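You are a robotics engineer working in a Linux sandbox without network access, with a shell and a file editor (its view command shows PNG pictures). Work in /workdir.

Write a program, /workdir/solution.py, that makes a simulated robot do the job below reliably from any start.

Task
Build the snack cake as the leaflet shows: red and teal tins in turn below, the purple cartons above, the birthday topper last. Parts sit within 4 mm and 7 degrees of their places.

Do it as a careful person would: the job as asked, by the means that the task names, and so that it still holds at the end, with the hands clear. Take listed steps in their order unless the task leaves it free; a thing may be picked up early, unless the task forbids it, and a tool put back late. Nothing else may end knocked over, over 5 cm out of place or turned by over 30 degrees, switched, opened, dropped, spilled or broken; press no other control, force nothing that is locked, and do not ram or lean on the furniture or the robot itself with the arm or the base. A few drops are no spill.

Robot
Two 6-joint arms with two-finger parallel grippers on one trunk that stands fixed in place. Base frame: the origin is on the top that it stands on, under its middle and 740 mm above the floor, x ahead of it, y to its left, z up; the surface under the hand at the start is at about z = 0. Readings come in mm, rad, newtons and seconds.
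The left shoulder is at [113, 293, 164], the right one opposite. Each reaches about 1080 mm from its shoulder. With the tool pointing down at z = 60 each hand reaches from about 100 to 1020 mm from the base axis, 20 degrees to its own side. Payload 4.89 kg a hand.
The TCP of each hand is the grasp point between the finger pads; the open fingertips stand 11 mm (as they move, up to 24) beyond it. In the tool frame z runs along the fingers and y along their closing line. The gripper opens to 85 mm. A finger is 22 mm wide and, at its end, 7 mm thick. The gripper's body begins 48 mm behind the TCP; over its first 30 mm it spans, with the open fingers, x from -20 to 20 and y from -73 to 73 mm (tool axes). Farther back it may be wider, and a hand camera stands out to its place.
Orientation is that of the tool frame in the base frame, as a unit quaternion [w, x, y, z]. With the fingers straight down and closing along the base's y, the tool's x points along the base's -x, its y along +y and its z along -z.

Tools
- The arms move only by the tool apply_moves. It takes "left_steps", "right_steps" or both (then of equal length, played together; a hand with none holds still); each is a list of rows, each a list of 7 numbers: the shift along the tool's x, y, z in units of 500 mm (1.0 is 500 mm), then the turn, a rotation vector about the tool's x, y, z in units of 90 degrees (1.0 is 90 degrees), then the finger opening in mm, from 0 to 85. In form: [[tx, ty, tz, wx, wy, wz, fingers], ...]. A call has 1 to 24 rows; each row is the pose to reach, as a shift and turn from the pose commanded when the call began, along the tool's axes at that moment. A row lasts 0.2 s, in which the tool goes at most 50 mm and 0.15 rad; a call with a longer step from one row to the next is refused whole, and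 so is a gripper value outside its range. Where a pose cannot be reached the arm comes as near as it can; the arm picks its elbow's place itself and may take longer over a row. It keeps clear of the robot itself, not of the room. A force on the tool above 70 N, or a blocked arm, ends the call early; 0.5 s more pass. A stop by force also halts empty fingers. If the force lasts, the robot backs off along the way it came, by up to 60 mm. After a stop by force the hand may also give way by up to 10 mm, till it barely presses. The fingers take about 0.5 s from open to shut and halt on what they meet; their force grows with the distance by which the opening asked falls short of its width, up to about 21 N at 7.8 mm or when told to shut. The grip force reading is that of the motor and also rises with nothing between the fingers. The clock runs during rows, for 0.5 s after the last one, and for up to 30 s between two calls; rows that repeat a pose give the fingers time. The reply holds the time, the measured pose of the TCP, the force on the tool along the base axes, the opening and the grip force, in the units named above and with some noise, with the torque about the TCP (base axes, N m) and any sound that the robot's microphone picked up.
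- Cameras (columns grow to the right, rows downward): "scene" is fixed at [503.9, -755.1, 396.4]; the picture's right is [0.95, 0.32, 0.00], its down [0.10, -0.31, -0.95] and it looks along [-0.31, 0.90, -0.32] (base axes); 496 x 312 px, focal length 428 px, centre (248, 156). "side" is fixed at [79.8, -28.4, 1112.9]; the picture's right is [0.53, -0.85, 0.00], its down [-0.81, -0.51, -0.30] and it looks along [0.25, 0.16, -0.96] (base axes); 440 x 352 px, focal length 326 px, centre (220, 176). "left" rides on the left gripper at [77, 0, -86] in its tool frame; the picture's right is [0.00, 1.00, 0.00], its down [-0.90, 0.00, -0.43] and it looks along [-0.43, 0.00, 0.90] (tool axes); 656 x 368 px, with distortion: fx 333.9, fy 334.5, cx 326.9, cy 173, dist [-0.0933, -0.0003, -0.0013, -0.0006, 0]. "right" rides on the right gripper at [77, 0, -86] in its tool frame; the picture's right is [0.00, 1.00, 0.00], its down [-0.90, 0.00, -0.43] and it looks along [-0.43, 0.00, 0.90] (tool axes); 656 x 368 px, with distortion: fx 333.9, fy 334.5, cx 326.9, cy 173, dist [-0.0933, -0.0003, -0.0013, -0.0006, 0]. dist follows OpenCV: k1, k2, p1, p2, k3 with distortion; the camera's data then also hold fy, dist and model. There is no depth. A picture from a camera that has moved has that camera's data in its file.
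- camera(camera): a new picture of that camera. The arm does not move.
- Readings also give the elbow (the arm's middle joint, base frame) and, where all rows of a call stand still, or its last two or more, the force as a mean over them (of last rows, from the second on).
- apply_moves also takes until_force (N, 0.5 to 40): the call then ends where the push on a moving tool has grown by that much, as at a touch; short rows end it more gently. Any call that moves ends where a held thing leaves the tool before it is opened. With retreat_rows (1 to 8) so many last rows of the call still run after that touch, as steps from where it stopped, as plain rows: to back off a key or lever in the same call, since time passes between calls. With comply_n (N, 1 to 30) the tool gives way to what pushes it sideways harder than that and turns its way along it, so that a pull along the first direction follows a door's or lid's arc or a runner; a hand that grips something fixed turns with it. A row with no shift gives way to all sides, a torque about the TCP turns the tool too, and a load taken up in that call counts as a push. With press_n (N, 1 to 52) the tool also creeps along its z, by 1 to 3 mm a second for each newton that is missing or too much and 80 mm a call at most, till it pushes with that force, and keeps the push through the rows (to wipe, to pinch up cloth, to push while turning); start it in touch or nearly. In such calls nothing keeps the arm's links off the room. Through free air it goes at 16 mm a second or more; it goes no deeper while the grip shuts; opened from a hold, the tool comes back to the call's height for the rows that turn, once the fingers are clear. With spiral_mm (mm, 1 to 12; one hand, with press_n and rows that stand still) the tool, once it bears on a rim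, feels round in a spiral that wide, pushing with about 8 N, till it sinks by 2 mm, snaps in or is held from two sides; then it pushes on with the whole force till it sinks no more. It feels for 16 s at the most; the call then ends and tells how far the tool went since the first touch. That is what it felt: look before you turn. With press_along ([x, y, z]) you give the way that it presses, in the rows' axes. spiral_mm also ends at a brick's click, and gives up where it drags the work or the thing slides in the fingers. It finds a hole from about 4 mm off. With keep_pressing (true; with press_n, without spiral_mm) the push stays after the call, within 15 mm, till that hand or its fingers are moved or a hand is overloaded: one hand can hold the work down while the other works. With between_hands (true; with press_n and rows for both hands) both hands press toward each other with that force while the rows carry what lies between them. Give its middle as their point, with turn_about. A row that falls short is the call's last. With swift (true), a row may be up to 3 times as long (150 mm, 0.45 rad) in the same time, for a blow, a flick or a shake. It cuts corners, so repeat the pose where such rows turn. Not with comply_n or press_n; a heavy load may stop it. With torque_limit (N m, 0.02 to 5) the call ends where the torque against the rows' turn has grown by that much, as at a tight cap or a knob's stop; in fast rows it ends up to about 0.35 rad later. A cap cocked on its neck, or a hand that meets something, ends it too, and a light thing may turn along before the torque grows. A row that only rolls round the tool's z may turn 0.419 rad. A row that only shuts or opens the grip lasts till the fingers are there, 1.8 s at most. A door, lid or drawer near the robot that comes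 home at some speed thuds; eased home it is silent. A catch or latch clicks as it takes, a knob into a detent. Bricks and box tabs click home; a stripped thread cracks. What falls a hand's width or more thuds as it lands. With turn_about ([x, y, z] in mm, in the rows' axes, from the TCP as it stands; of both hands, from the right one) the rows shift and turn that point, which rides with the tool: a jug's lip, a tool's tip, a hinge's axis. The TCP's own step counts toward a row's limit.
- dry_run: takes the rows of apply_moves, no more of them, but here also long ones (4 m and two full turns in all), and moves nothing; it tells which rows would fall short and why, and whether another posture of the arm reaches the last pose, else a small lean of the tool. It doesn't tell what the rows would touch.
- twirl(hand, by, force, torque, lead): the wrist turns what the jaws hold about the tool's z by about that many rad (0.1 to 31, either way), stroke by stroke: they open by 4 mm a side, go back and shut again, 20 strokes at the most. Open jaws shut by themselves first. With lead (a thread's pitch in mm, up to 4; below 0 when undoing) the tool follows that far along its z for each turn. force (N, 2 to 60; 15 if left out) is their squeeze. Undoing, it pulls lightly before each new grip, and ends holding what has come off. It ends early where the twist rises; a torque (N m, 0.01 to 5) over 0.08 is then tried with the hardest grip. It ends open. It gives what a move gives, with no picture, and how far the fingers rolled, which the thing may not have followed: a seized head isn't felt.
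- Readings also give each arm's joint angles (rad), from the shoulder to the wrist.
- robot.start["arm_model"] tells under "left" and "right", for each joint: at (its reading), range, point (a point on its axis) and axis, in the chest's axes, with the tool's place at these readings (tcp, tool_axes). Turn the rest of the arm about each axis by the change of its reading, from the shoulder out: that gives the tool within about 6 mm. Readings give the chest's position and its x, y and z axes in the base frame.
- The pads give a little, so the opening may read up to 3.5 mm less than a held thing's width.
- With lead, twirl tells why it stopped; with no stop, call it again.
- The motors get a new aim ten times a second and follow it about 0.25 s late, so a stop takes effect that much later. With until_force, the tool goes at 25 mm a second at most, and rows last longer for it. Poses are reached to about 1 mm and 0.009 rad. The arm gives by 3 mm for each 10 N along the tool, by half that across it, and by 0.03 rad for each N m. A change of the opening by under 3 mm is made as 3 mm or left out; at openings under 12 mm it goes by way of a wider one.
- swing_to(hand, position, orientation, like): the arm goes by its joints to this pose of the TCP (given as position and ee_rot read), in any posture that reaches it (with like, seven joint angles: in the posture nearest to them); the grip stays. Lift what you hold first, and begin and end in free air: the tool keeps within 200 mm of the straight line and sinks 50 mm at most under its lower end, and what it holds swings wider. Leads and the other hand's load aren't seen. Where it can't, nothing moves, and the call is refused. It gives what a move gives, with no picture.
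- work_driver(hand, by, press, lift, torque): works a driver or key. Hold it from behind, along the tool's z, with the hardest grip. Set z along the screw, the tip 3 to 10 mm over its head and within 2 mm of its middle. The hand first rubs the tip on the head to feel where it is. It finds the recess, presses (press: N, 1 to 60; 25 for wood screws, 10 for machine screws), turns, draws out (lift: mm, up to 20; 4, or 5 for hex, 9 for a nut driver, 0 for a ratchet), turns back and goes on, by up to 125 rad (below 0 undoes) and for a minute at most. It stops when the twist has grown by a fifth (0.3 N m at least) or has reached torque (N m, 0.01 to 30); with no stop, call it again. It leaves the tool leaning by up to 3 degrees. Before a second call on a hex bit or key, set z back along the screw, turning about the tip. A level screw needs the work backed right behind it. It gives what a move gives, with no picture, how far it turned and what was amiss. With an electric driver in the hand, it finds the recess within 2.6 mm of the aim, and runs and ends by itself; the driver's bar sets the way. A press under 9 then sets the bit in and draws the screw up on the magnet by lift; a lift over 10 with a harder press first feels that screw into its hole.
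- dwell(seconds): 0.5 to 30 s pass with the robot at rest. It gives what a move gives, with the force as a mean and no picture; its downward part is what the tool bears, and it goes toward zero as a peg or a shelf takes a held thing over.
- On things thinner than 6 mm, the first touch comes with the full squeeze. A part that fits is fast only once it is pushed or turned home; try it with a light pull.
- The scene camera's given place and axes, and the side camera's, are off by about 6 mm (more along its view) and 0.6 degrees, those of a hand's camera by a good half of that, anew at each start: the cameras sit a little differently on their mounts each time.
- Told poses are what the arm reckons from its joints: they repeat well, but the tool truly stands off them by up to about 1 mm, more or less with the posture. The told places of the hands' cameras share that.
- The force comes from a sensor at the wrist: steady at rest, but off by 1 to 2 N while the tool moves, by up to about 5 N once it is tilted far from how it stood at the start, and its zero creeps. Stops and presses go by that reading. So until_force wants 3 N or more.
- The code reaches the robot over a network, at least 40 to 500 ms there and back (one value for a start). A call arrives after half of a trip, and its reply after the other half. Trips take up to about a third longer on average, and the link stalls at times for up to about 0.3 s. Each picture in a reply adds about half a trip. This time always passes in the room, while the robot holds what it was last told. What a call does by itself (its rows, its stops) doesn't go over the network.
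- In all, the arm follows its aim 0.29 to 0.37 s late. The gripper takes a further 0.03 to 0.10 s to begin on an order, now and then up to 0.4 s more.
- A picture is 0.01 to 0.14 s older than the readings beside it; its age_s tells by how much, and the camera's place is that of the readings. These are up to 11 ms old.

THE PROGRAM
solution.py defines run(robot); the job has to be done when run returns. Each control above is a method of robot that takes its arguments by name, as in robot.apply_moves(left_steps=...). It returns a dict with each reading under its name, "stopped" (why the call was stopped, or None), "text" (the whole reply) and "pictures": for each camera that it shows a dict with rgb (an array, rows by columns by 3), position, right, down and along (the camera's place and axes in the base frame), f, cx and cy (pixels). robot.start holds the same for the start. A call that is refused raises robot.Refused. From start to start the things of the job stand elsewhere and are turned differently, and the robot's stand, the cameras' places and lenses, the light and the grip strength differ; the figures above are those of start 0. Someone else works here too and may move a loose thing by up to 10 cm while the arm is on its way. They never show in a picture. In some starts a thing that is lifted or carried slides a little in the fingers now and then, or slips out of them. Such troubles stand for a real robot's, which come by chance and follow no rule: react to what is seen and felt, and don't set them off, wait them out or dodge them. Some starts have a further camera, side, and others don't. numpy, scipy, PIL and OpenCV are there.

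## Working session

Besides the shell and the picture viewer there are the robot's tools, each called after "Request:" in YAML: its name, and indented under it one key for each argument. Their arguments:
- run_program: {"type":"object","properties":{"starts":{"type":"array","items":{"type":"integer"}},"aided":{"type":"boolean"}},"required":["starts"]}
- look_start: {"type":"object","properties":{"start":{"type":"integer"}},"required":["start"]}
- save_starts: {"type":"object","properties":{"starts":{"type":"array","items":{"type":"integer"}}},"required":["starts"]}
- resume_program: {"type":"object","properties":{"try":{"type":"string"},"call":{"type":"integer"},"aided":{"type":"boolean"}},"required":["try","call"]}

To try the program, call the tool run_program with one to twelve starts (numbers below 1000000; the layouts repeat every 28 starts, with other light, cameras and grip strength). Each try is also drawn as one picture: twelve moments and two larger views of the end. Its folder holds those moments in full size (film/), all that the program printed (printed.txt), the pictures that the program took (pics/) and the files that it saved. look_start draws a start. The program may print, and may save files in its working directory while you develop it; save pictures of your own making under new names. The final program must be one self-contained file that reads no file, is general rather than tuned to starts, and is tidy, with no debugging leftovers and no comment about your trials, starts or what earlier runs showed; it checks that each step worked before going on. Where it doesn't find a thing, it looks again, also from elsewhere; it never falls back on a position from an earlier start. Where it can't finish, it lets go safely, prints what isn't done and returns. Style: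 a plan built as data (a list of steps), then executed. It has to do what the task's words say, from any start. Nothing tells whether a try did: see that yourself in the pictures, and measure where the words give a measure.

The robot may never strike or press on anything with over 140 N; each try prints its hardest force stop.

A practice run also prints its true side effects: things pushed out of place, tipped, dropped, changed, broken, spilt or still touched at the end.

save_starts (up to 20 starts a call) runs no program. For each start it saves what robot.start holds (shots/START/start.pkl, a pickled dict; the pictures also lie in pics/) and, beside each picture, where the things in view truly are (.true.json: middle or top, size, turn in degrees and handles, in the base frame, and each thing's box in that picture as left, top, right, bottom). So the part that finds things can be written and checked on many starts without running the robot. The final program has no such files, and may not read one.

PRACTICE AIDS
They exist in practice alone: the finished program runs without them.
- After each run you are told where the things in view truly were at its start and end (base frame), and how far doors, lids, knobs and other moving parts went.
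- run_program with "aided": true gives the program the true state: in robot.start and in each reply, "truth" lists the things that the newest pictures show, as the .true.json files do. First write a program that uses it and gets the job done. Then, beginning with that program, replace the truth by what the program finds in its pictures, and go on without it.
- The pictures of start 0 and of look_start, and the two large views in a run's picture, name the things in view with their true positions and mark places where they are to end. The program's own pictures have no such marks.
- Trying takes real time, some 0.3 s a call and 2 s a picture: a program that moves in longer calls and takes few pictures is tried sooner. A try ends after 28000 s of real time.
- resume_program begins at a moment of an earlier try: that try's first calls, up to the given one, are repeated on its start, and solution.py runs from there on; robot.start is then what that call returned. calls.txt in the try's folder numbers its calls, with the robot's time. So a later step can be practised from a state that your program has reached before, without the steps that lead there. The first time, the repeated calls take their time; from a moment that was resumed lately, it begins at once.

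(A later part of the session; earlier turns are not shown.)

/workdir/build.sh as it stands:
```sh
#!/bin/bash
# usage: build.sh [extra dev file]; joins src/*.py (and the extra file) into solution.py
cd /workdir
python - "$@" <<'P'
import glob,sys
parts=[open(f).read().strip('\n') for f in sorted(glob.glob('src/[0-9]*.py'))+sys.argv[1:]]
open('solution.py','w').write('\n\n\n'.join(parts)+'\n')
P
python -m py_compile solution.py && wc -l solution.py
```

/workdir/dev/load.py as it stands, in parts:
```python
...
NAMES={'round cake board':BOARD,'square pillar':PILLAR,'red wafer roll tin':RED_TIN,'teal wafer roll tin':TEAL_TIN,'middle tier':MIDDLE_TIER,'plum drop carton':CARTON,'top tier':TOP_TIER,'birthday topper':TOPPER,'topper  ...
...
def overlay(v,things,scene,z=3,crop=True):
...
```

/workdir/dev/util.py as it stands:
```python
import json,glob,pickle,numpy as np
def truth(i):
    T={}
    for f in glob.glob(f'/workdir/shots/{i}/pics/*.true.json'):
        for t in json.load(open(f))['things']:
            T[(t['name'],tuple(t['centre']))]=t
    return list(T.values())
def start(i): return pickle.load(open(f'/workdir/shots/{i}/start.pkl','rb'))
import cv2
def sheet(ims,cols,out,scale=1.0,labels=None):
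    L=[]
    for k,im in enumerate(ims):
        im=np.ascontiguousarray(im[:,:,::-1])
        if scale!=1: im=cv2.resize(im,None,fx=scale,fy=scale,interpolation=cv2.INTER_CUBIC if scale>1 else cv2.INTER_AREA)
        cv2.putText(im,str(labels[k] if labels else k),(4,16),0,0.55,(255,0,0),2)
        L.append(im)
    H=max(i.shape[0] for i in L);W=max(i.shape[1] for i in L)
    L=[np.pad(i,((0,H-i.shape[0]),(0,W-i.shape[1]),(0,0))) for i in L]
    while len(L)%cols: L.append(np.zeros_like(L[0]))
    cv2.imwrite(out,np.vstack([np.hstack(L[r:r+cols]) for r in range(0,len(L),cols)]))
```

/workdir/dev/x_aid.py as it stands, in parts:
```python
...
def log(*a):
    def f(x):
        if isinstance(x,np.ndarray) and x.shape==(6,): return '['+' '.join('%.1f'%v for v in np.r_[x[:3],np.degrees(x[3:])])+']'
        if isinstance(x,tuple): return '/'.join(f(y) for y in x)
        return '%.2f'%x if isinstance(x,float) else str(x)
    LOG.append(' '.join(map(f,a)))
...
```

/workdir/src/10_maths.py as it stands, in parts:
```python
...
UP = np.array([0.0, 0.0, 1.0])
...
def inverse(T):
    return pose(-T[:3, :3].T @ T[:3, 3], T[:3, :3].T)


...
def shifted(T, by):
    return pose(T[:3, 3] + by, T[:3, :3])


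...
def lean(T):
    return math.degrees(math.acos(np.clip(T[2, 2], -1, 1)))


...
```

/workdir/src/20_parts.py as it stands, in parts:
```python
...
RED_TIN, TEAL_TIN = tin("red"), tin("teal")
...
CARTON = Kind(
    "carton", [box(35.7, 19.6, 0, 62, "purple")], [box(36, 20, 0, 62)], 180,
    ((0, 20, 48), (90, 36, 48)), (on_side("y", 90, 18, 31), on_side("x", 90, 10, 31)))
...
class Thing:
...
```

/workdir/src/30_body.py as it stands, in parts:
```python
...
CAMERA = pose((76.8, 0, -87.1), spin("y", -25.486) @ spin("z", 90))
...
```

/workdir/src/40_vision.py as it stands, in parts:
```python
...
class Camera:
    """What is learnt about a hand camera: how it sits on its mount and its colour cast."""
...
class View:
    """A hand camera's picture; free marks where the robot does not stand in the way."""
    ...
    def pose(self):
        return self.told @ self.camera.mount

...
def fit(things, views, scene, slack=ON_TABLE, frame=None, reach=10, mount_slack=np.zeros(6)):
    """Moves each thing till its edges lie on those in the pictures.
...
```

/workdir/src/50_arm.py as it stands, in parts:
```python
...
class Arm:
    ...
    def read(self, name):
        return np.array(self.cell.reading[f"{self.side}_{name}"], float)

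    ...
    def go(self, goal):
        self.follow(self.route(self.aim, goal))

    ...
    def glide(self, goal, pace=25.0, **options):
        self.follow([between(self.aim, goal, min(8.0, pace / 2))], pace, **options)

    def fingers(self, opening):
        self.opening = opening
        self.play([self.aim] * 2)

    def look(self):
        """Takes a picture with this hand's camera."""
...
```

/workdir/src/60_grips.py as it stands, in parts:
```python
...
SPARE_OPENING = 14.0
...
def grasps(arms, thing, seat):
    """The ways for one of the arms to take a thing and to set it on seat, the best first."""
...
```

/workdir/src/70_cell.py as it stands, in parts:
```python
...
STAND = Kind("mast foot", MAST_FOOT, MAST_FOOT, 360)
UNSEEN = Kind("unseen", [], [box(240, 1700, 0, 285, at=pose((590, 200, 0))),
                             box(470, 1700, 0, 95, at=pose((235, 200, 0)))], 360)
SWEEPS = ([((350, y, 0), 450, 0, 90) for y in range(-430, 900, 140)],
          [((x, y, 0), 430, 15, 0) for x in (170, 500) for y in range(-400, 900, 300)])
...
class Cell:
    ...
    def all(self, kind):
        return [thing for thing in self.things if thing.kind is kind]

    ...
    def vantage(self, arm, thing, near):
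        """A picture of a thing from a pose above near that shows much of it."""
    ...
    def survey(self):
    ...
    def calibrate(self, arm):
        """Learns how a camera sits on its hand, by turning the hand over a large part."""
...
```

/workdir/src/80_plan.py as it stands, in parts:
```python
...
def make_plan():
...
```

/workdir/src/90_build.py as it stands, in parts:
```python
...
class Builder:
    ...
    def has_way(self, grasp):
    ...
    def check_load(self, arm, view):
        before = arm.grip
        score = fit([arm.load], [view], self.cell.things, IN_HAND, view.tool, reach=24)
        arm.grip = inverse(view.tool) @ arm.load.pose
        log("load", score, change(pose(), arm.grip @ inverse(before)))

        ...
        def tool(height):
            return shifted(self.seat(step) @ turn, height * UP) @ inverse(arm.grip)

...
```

View /workdir/runs/009_start1/film.png

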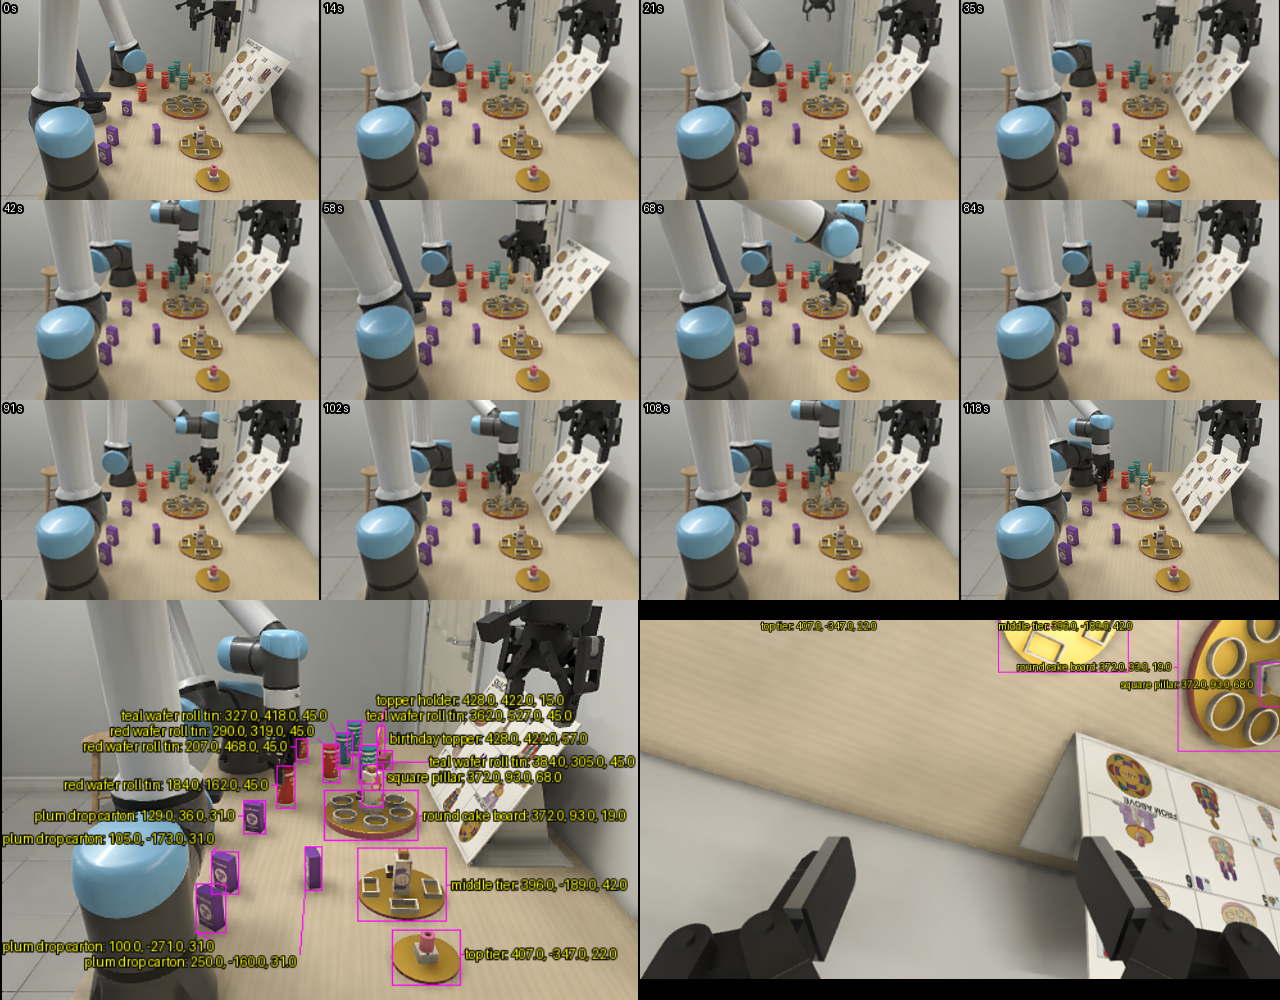

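```bash
cd /workdir; cat > dev/x_sq.py <<'E'
def _run(robot):
    b=Builder(robot,make_plan());cell=b.cell
    SWEEPS[0][:]=SWEEPS[0][1:8:2]
    cell.survey()
    for arm in cell.arms: cell.calibrate(arm)
    tins=[t for t in cell.things if t.kind in(RED_TIN,TEAL_TIN)];cs=cell.all(CARTON)
    for t,op,hold in list(zip(tins,(41,40,39,38,37,36),[0]*6))+list(zip(cs,(34.5,33,31,18),(1,1,1,0))):
        k=t.kind;keep=k.holds;k.holds=keep[hold:hold+1];cell.things.remove(t);seat=t.pose;cell.things.append(t)
        g=None
        for g in grasps(cell.arms,t,shifted(seat,UP*130)):
            g.seat=shifted(t.pose,UP*130)
            if b.has_way(g): break
        k.holds=keep;arm=g.arm
        log('==',k.name,t.pose[:2,3],op,180-lean(g.tool))
        arm.fingers(g.width+SPARE_OPENING);tool=t.pose@g.tool
        v=cell.vantage(arm,t,tool@pose(-70*UP));log(fit([t],[v],cell.things,reach=14))
        arm.go(t.pose@g.tool);low=arm.aim
        cell.reading=robot.dwell(seconds=.5);f0=arm.read('force')
        arm.fingers(op);log('gap',arm.gap,arm.read('grasp_force'));cell.reading=robot.dwell(seconds=.5);log('gap',arm.gap,arm.read('grasp_force'))
        arm.load,arm.grip=t,inverse(g.tool)
        try:
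            arm.glide(shifted(low,30*UP));cell.reading=robot.dwell(seconds=1);log('weight',arm.read('force')-f0,arm.gap,arm.read('grasp_force'))
            b.check_load(arm,arm.look())
            arm.glide(shifted(low,0.5*UP),8)
        except Trouble as e: log(e)
        arm.load=None;t.pose=seat;arm.fingers(g.width+SPARE_OPENING);arm.glide(shifted(arm.aim,60*UP))
E
./build.sh dev/x_aid.py dev/x_sq.py
```

```text
1245 solution.py
```

Request:
run_program:
  starts: [1]
  aided: true

```text
start 1: the program ran to its end; ended at 124 s after 65 calls; force stops 0; side effects: cake tin1 broken; picture: runs/010_start1/film.png
truly, at the start (base frame, mm): round cake board middle [372.0, 93.0, 19.0], turned -147.0 degrees; square pillar middle [491.0, 276.0, 52.0], turned 25.0 degrees; red wafer roll tin middle [290.0, 319.0, 45.0], turned -23.0 degrees; teal wafer roll tin middle [327.0, 418.0, 45.0], turned -9.0 degrees; red wafer roll tin middle [207.0, 468.0, 45.0], turned 151.0 degrees; teal wafer roll tin middle [362.0, 527.0, 45.0], turned -22.0 degrees; red wafer roll tin middle [185.0, 162.0, 45.0], turned -161.0 degrees; teal wafer roll tin middle [384.0, 305.0, 45.0], turned 100.0 degrees; middle tier middle [396.0, -189.0, 42.0], turned -3.0 degrees; plum drop carton middle [129.0, 36.0, 31.0], turned 159.0 degrees; plum drop carton middle [100.0, -271.0, 31.0], turned 143.0 degrees; plum drop carton middle [105.0, -173.0, 31.0], turned 148.0 degrees; plum drop carton middle [250.0, -160.0, 31.0], turned -75.0 degrees; top tier middle [407.0, -347.0, 22.0], turned 96.0 degrees; birthday topper middle [428.0, 422.0, 57.0], turned -113.0 degrees; leaflet middle [624.0, 100.0, 133.0], turned -90.0 degrees
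truly, at the end (base frame, mm): round cake board middle [372.0, 93.0, 19.0], turned -147.0 degrees; square pillar middle [491.0, 276.0, 52.0], turned 25.0 degrees; red wafer roll tin middle [291.0, 319.0, 45.0], turned -23.0 degrees; teal wafer roll tin middle [327.0, 419.0, 45.0], turned -9.0 degrees; red wafer roll tin middle [207.0, 468.0, 45.0], turned 151.0 degrees; teal wafer roll tin middle [362.0, 527.0, 45.0], turned -22.0 degrees; red wafer roll tin middle [185.0, 162.0, 45.0], turned -161.0 degrees; teal wafer roll tin middle [384.0, 305.0, 45.0], turned 100.0 degrees; middle tier middle [396.0, -189.0, 42.0], turned -3.0 degrees; plum drop carton middle [129.0, 36.0, 31.0], turned 159.0 degrees; plum drop carton middle [100.0, -271.0, 31.0], turned 143.0 degrees; plum drop carton middle [105.0, -173.0, 31.0], turned 148.0 degrees; plum drop carton middle [250.0, -160.0, 31.0], turned -75.0 degrees; top tier middle [407.0, -347.0, 22.0], turned 96.0 degrees; birthday topper middle [428.0, 422.0, 57.0], turned -113.0 degrees; topper holder middle [428.0, 422.0, 15.0], turned 67.0 degrees
mount left (0.9704531842683171, 5009) [ 0.8 -1.9 -5.7  1.1 -2.8  0.7]
mount right (0.9762426900584795, 5472) [-2.   1.4  0.6 -3.6 -4.1  0.2]
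^^^^^^^^^^^^^^^^^^^^^^^^^^^^^^^^^^^^^^^^^^^^^^^^^^^^^^^^^^^^
  File "solution.py", line 787, in follow
    raise Trouble(f"the {self.side} arm fell short")
<run_path>.Trouble: the left arm fell short
```

```bash
cd /workdir; cat runs/010_start1/log.txt | tr '\n' ';' | sed 's/==/\n==/g'
```

```text
#0 #1 #2 #3;survey 17 23.90 #4 #5 #6 #7 #8 #9 #10 #11;
== red tin [290. 319.] 41 0.00 #12;0.81/256;gap 41.50 1.0;gap 41.50 0.3;weight [ 0.7  0.  -0.4] 41.50 0.8 #13;load 0.84/299 [-0.4 0.1 -0.5 -0.1 -0.2 -0.0];
== teal tin [327. 418.] 40 0.00 #14;0.72/257;gap 43.70 0.1;gap 39.60 0.1;weight [ 0.3  0.1 -0.9] 39.60 0.1 #15;load 0.25/305 [-1.2 0.3 11.6 -0.1 -5.8 -0.0];
== red tin [207. 468.] 39 15.00 #16;0.89/282;gap 40.80 4.1;gap 40.80 4.1;the left arm fell short;Traceback (most recent call last):;  File "solution.py", line 1214, in run;    try: _run(Spy(robot));         ~~~~^^^^^^^^^^^^;  File "solution.py", line 1245, in _run;    arm.load=None;t.pose=seat;arm.fingers(g.width+SPARE_OPENING);arm.glide(shifted(arm.aim,60*UP));                                                                 ~~~~~~~~~^^^^^^^^^^^^^^^^^^^^^^^^;  File "solution.py", line 824, in glide;    self.follow([between(self.aim, goal, min(8.0, pace / 2))], pace, **options);    ~~~~~~~~~~~^^^^^^^^^^^^^^^^^^^^^^^^^^^^^^^^^^^^^^^^^^^^^^^^^^^^^^^^^^^^^^^^;  File "solution.py", line 787, in follow;    raise Trouble(f"the {self.side} arm fell short");<run_path>.Trouble: the left arm fell short;;
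```

```bash
cd /workdir/dev; cat >> load.py <<'E'
KINDS={k.name:k for k in list(NAMES.values())+[STAND,UNSEEN]}
def views_of(run):
    d=glob.glob(f'/workdir/runs/{run:03d}_*')[0] if isinstance(run,int) else run
    out=[]
    for r in pickle.load(open(d+'/views.pkl','rb')):
        v=View.__new__(View);v.__dict__.update({k:r[k] for k in('side','told','rgb','focal','centre','dist')});v.tool=v.told@inverse(CAMERA)
        v.free=np.unpackbits(r['free']).reshape(v.rgb.shape[:2]);v.camera=Camera(r['mount'],r['gain']);v.things=[Thing(KINDS[n],T) for n,T,h in r['things']];v.load=next((t for t,x in zip(v.things,r['things']) if x[2]),None);out.append(v)
    return out
E
python - <<'E'
from load import *
V=views_of(10)
sheet([overlay(V[i],[t for t in V[i].things if t.kind in(RED_TIN,TEAL_TIN)],V[i].things,1,False) for i in(12,13,14,15,16)]+[V[15].rgb],3,'a.png')
E
tail -22 ../runs/010_start1/calls.txt | tr '\n' ';'
```

```text
44 90.8 s camera;45 93.0 s apply_moves;46 94.2 s dwell;47 96.0 s apply_moves;48 97.1 s dwell;49 98.7 s apply_moves;50 100.3 s dwell;51 100.5 s camera;52 102.5 s apply_moves;53 103.9 s apply_moves;54 105.6 s apply_moves;55 107.0 s apply_moves;56 112.0 s apply_moves;57 114.6 s apply_moves;58 114.7 s camera;59 116.6 s apply_moves;60 117.8 s dwell;61 119.1 s apply_moves;62 120.3 s dwell;63 121.2 s apply_moves;64 122.6 s apply_moves;65 123.5 s apply_moves;
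```

View /workdir/dev/a.png

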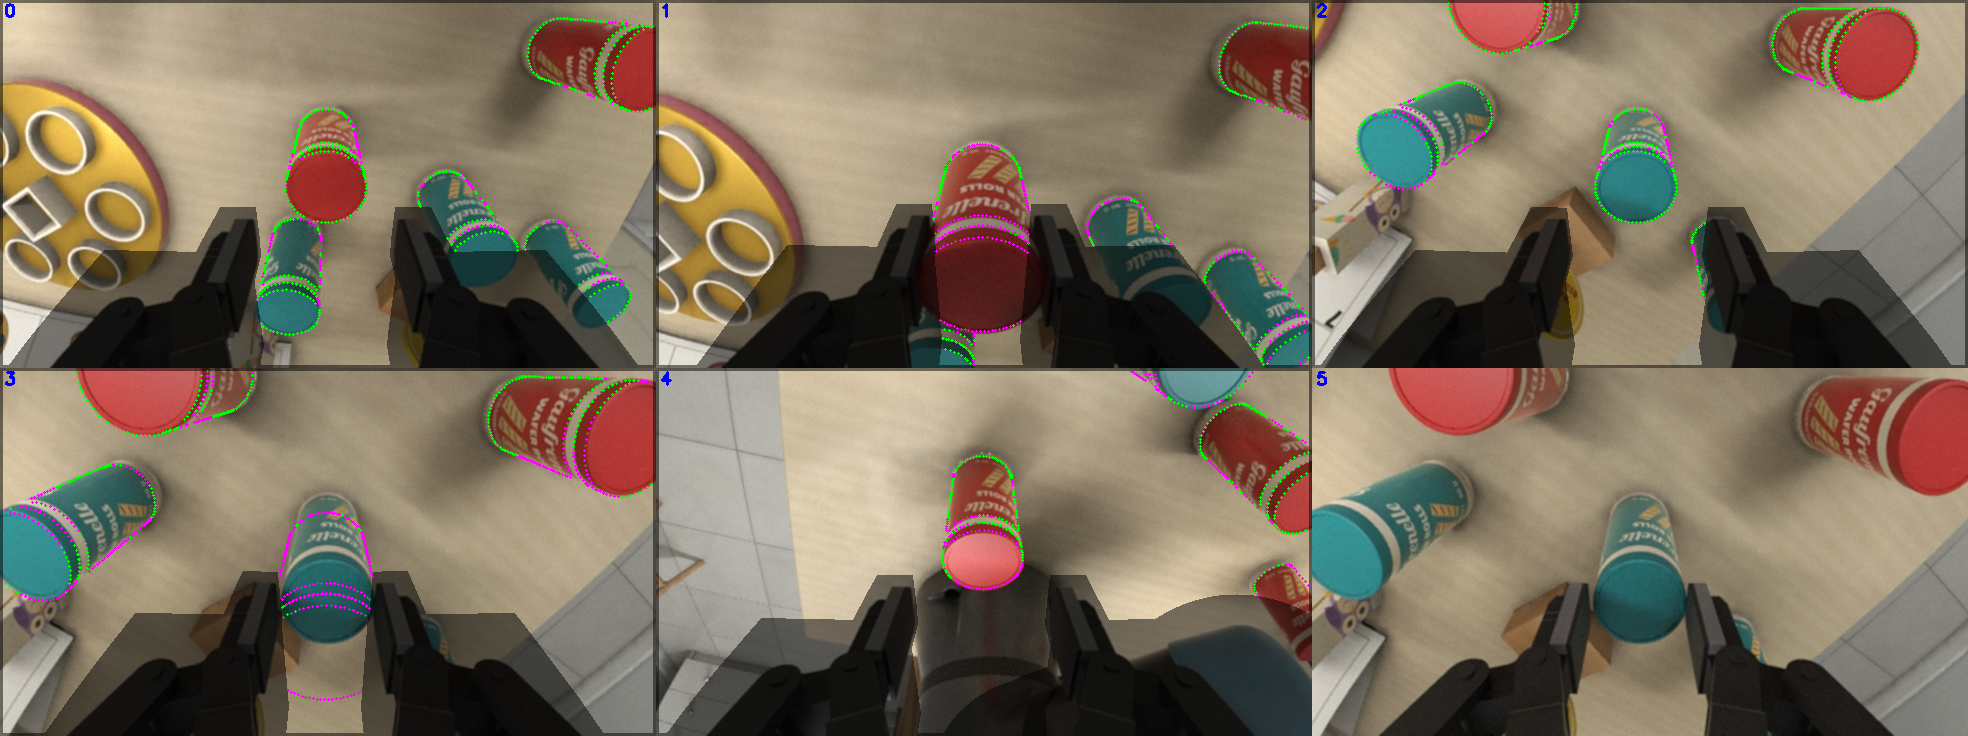

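```bash
cd /workdir; cat > dev/x_sq.py <<'E'
def _run(robot):
    b=Builder(robot,make_plan());cell=b.cell;cell.detect()
    tins=[t for t in cell.things if t.kind in(RED_TIN,TEAL_TIN)];cs=cell.all(CARTON)
    T=[[(56,41)]*8+[(56,40.5)]*5,[(56,40)]*8,[],[(56,39)]*8+[(56,38)]*3,[(44,x) for x in(41,41,40.5,40.5,40,40,39.5,39.5,39,39,38,38,37,37,36,35,34)],[(x+3,x) for x in(41,40.5,40.5,40,40,39.5,39.5,39,39)]]
    C=[[(x+3,x) for x in(36,35.5,35,35,34.5,34,34,33.5,33)]+[(38,x) for x in(32,31,30,28)],[],[],[(23,x) for x in(20,19.5,19,19,18.5,18,18,17,16,15,14,12)]]
    for t,trials,hold in list(zip(tins,T,[0]*6))+list(zip(cs,C,(1,1,1,0))):
        if not trials: continue
        k=t.kind;keep=k.holds;k.holds=keep[hold:hold+1]
        for g in grasps(cell.arms,t,shifted(t.pose,UP*130)):
            g.seat=shifted(t.pose,UP*130)
            if b.has_way(g): break
        k.holds=keep;arm=g.arm;out=[]
        arm.fingers(g.width+SPARE_OPENING);arm.go(t.pose@g.tool)
        for a,op in trials:
            arm.fingers(a);g0=arm.gap;t0=cell.reading['clock'];arm.fingers(op);r=f"{a}({g0})>{op}: {cell.reading['clock']-t0:.1f}s {arm.gap}/{arm.read('grasp_force')}"
            cell.reading=robot.dwell(seconds=.5);out.append(r+f" {arm.gap}/{arm.read('grasp_force')}")
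        log('==',k.name,t.pose[:2,3],' | '.join(out))
        arm.fingers(g.width+SPARE_OPENING)
E
./build.sh dev/x_aid.py dev/x_sq.py
```

```text
1237 solution.py
```

Request:
run_program:
  starts: [1]
  aided: true

```text
start 1: the program ran to its end; ended at 374 s after 274 calls; force stops 0; side effects: cake tin4 broken; cake carton0 broken; picture: runs/011_start1/film.png
truly, at the start (base frame, mm): round cake board middle [372.0, 93.0, 19.0], turned -147.0 degrees; square pillar middle [491.0, 276.0, 52.0], turned 25.0 degrees; red wafer roll tin middle [290.0, 319.0, 45.0], turned -23.0 degrees; teal wafer roll tin middle [327.0, 418.0, 45.0], turned -9.0 degrees; red wafer roll tin middle [207.0, 468.0, 45.0], turned 151.0 degrees; teal wafer roll tin middle [362.0, 527.0, 45.0], turned -22.0 degrees; red wafer roll tin middle [185.0, 162.0, 45.0], turned -161.0 degrees; teal wafer roll tin middle [384.0, 305.0, 45.0], turned 100.0 degrees; middle tier middle [396.0, -189.0, 42.0], turned -3.0 degrees; plum drop carton middle [129.0, 36.0, 31.0], turned 159.0 degrees; plum drop carton middle [100.0, -271.0, 31.0], turned 143.0 degrees; plum drop carton middle [105.0, -173.0, 31.0], turned 148.0 degrees; plum drop carton middle [250.0, -160.0, 31.0], turned -75.0 degrees; top tier middle [407.0, -347.0, 22.0], turned 96.0 degrees; birthday topper middle [428.0, 422.0, 57.0], turned -113.0 degrees; leaflet middle [624.0, 100.0, 133.0], turned -90.0 degrees
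truly, at the end (base frame, mm): round cake board middle [372.0, 93.0, 19.0], turned -147.0 degrees; square pillar middle [491.0, 276.0, 52.0], turned 25.0 degrees; red wafer roll tin middle [290.0, 319.0, 45.0], turned -23.0 degrees; teal wafer roll tin middle [327.0, 418.0, 45.0], turned -9.0 degrees; red wafer roll tin middle [207.0, 468.0, 45.0], turned 151.0 degrees; teal wafer roll tin middle [362.0, 527.0, 45.0], turned -22.0 degrees; red wafer roll tin middle [184.0, 162.0, 45.0], turned -162.0 degrees; teal wafer roll tin middle [384.0, 305.0, 45.0], turned 100.0 degrees; middle tier middle [396.0, -189.0, 42.0], turned -3.0 degrees; plum drop carton middle [129.0, 36.0, 31.0], turned 159.0 degrees; plum drop carton middle [100.0, -271.0, 31.0], turned 143.0 degrees; plum drop carton middle [105.0, -173.0, 31.0], turned 148.0 degrees; plum drop carton middle [250.0, -160.0, 31.0], turned -75.0 degrees; top tier middle [407.0, -347.0, 22.0], turned 96.0 degrees; birthday topper middle [428.0, 422.0, 57.0], turned -113.0 degrees; leaflet middle [624.0, 100.0, 133.0], turned -90.0 degrees
```

```bash
cd /workdir; cat runs/011_start1/log.txt
```

```text
survey 16 0.00
== red tin [290. 319.] 56(56.4)>41: 1.4s 41.5/0.6 41.5/0.8 | 56(56.9)>41: 1.3s 41.3/1.3 41.3/1.4 | 56(56.4)>41: 1.4s 41.5/0.6 41.5/0.7 | 56(56.9)>41: 1.3s 41.3/1.8 41.3/1.5 | 56(56.4)>41: 1.3s 41.5/0.7 41.5/1.1 | 56(56.9)>41: 1.4s 41.3/1.9 41.3/1.8 | 56(56.4)>41: 1.3s 41.5/0.9 41.5/0.9 | 56(56.9)>41: 1.4s 41.3/1.3 41.3/1.6 | 56(56.4)>40.5: 1.3s 41.3/2.0 41.3/1.9 | 56(55.9)>40.5: 1.4s 41.3/2.2 41.3/2.3 | 56(55.9)>40.5: 1.3s 41.5/0.8 41.5/1.3 | 56(56.4)>40.5: 1.4s 41.3/1.5 41.3/1.6 | 56(55.9)>40.5: 1.3s 41.3/2.0 41.3/2.4
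== teal tin [327. 418.] 56(55.9)>40: 1.3s 41.3/2.1 41.3/2.7 | 56(55.9)>40: 1.4s 40.8/2.5 40.8/2.4 | 56(55.9)>40: 1.3s 40.8/2.4 40.8/2.4 | 56(55.9)>40: 1.3s 40.8/2.0 40.8/2.5 | 56(55.7)>40: 1.4s 40.8/2.6 40.8/2.3 | 56(55.7)>40: 1.3s 40.8/2.0 40.8/2.9 | 56(55.7)>40: 1.4s 40.8/2.4 40.8/2.5 | 56(55.7)>40: 1.3s 40.8/2.7 40.8/2.8
== teal tin [362. 527.] 56(55.7)>39: 1.4s 40.8/4.9 40.8/4.5 | 56(56.9)>39: 1.3s 40.8/4.8 40.8/4.7 | 56(56.9)>39: 2.2s 40.8/5.2 40.8/5.0 | 56(56.4)>39: 1.3s 40.8/5.9 40.8/5.6 | 56(56.4)>39: 1.6s 40.8/5.3 40.8/5.6 | 56(56.4)>39: 1.3s 40.8/5.5 40.8/5.9 | 56(56.4)>39: 1.6s 40.8/6.2 40.8/5.4 | 56(56.4)>39: 1.5s 40.8/5.4 40.8/4.6 | 56(56.4)>38: 1.6s 40.3/7.5 40.3/7.0 | 56(55.9)>38: 1.4s 40.3/6.6 40.3/6.8 | 56(55.9)>38: 1.3s 40.3/6.1 40.3/6.6
== red tin [185. 162.] 44(43.9)>41: 1.2s 41.5/0.4 41.5/0.8 | 44(44.4)>41: 1.1s 41.5/0.9 41.5/0.7 | 44(44.9)>40.5: 1.7s 42.5/0.1 39.1/0.1 | 44(44.4)>40.5: 1.1s 40.3/0.1 40.3/0.0 | 44(44.4)>40: 1.3s 40.3/0.1 40.3/0.1 | 44(44.4)>40: 1.2s 40.3/0.1 40.3/0.1 | 44(44.4)>39.5: 1.3s 39.1/0.1 39.1/0.0 | 44(44.4)>39.5: 1.4s 39.1/0.0 39.1/0.1 | 44(44.4)>39: 1.3s 39.1/0.0 39.1/0.0 | 44(44.4)>39: 1.4s 39.1/0.1 39.1/0.0 | 44(44.4)>38: 1.3s 38.4/0.1 38.4/0.3 | 44(44.4)>38: 1.4s 38.4/0.0 38.4/0.1 | 44(44.4)>37: 1.3s 37.9/3.0 37.9/2.6 | 44(43.9)>37: 1.4s 37.9/2.7 37.9/2.4 | 44(43.9)>36: 1.1s 37.9/4.7 37.9/5.1 | 44(44.4)>35: 1.6s 37.7/7.1 37.7/8.6 | 44(43.9)>34: 1.3s 37.7/11.2 37.7/11.1
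== teal tin [384. 305.] 44(43.7)>41: 1.1s 41.5/1.9 41.5/1.7 | 43.5(44.4)>40.5: 1.2s 41.5/2.2 41.5/2.2 | 43.5(44.4)>40.5: 1.1s 41.5/2.0 41.5/2.4 | 43(44.4)>40: 2.1s 41.3/2.8 41.3/3.0 | 43(42.7)>40: 1.2s 41.3/2.4 41.3/3.0 | 42.5(41.3)>39.5: 1.3s 41.3/4.1 41.3/3.9 | 42.5(42.7)>39.5: 1.2s 41.3/2.5 41.3/2.9 | 42(41.3)>39: 1.3s 40.8/6.1 40.8/5.8 | 42(43.2)>39: 1.6s 40.8/5.3 40.8/5.5
== carton [129.  36.] 39(39.1)>36: 1.2s 36.5/0.0 36.5/0.0 | 38.5(39.1)>35.5: 1.1s 35.5/0.6 35.5/1.0 | 38(38.9)>35: 1.2s 35.3/0.9 35.3/1.4 | 38(38.4)>35: 1.1s 36.0/1.3 36.0/0.6 | 37.5(38.9)>34.5: 1.6s 35.3/0.1 35.3/0.2 | 37(37.9)>34: 1.1s 34.3/1.1 34.3/0.6 | 37(37.2)>34: 1.2s 34.3/0.0 34.3/0.1 | 36.5(37.2)>33.5: 1.1s 34.1/1.1 34.1/1.1 | 36(36.7)>33: 1.2s 33.6/2.0 33.6/1.5 | 38(38.4)>32: 2.1s 31.9/0.1 32.4/0.9 | 38(38.4)>31: 1.6s 31.7/0.1 31.9/1.0 | 38(37.9)>30: 1.3s 31.2/2.1 31.2/1.8 | 38(37.9)>28: 1.4s 30.5/6.3 30.5/6.8
== carton [ 250. -160.] 23(23.3)>20: 1.2s 19.9/0.1 19.9/0.0 | 23(23.3)>19.5: 1.1s 19.7/1.0 19.7/1.0 | 23(22.8)>19: 1.2s 19.7/1.8 19.7/1.7 | 23(23.5)>19: 1.3s 19.9/1.2 19.9/0.9 | 23(22.8)>18.5: 1.7s 18.7/0.3 19.2/1.0 | 23(22.8)>18: 1.2s 18.7/1.6 18.7/1.5 | 23(22.8)>18: 1.3s 18.7/2.5 18.7/2.0 | 23(23.5)>17: 1.4s 18.5/3.8 18.5/3.8 | 23(23.3)>16: 1.3s 18.0/5.5 18.0/6.3 | 23(22.8)>15: 1.4s 18.0/8.5 18.0/9.2 | 23(23.3)>14: 1.3s 17.5/12.6 17.5/12.4 | 23(22.8)>12: 1.4s 17.5/16.2 17.5/15.9
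```

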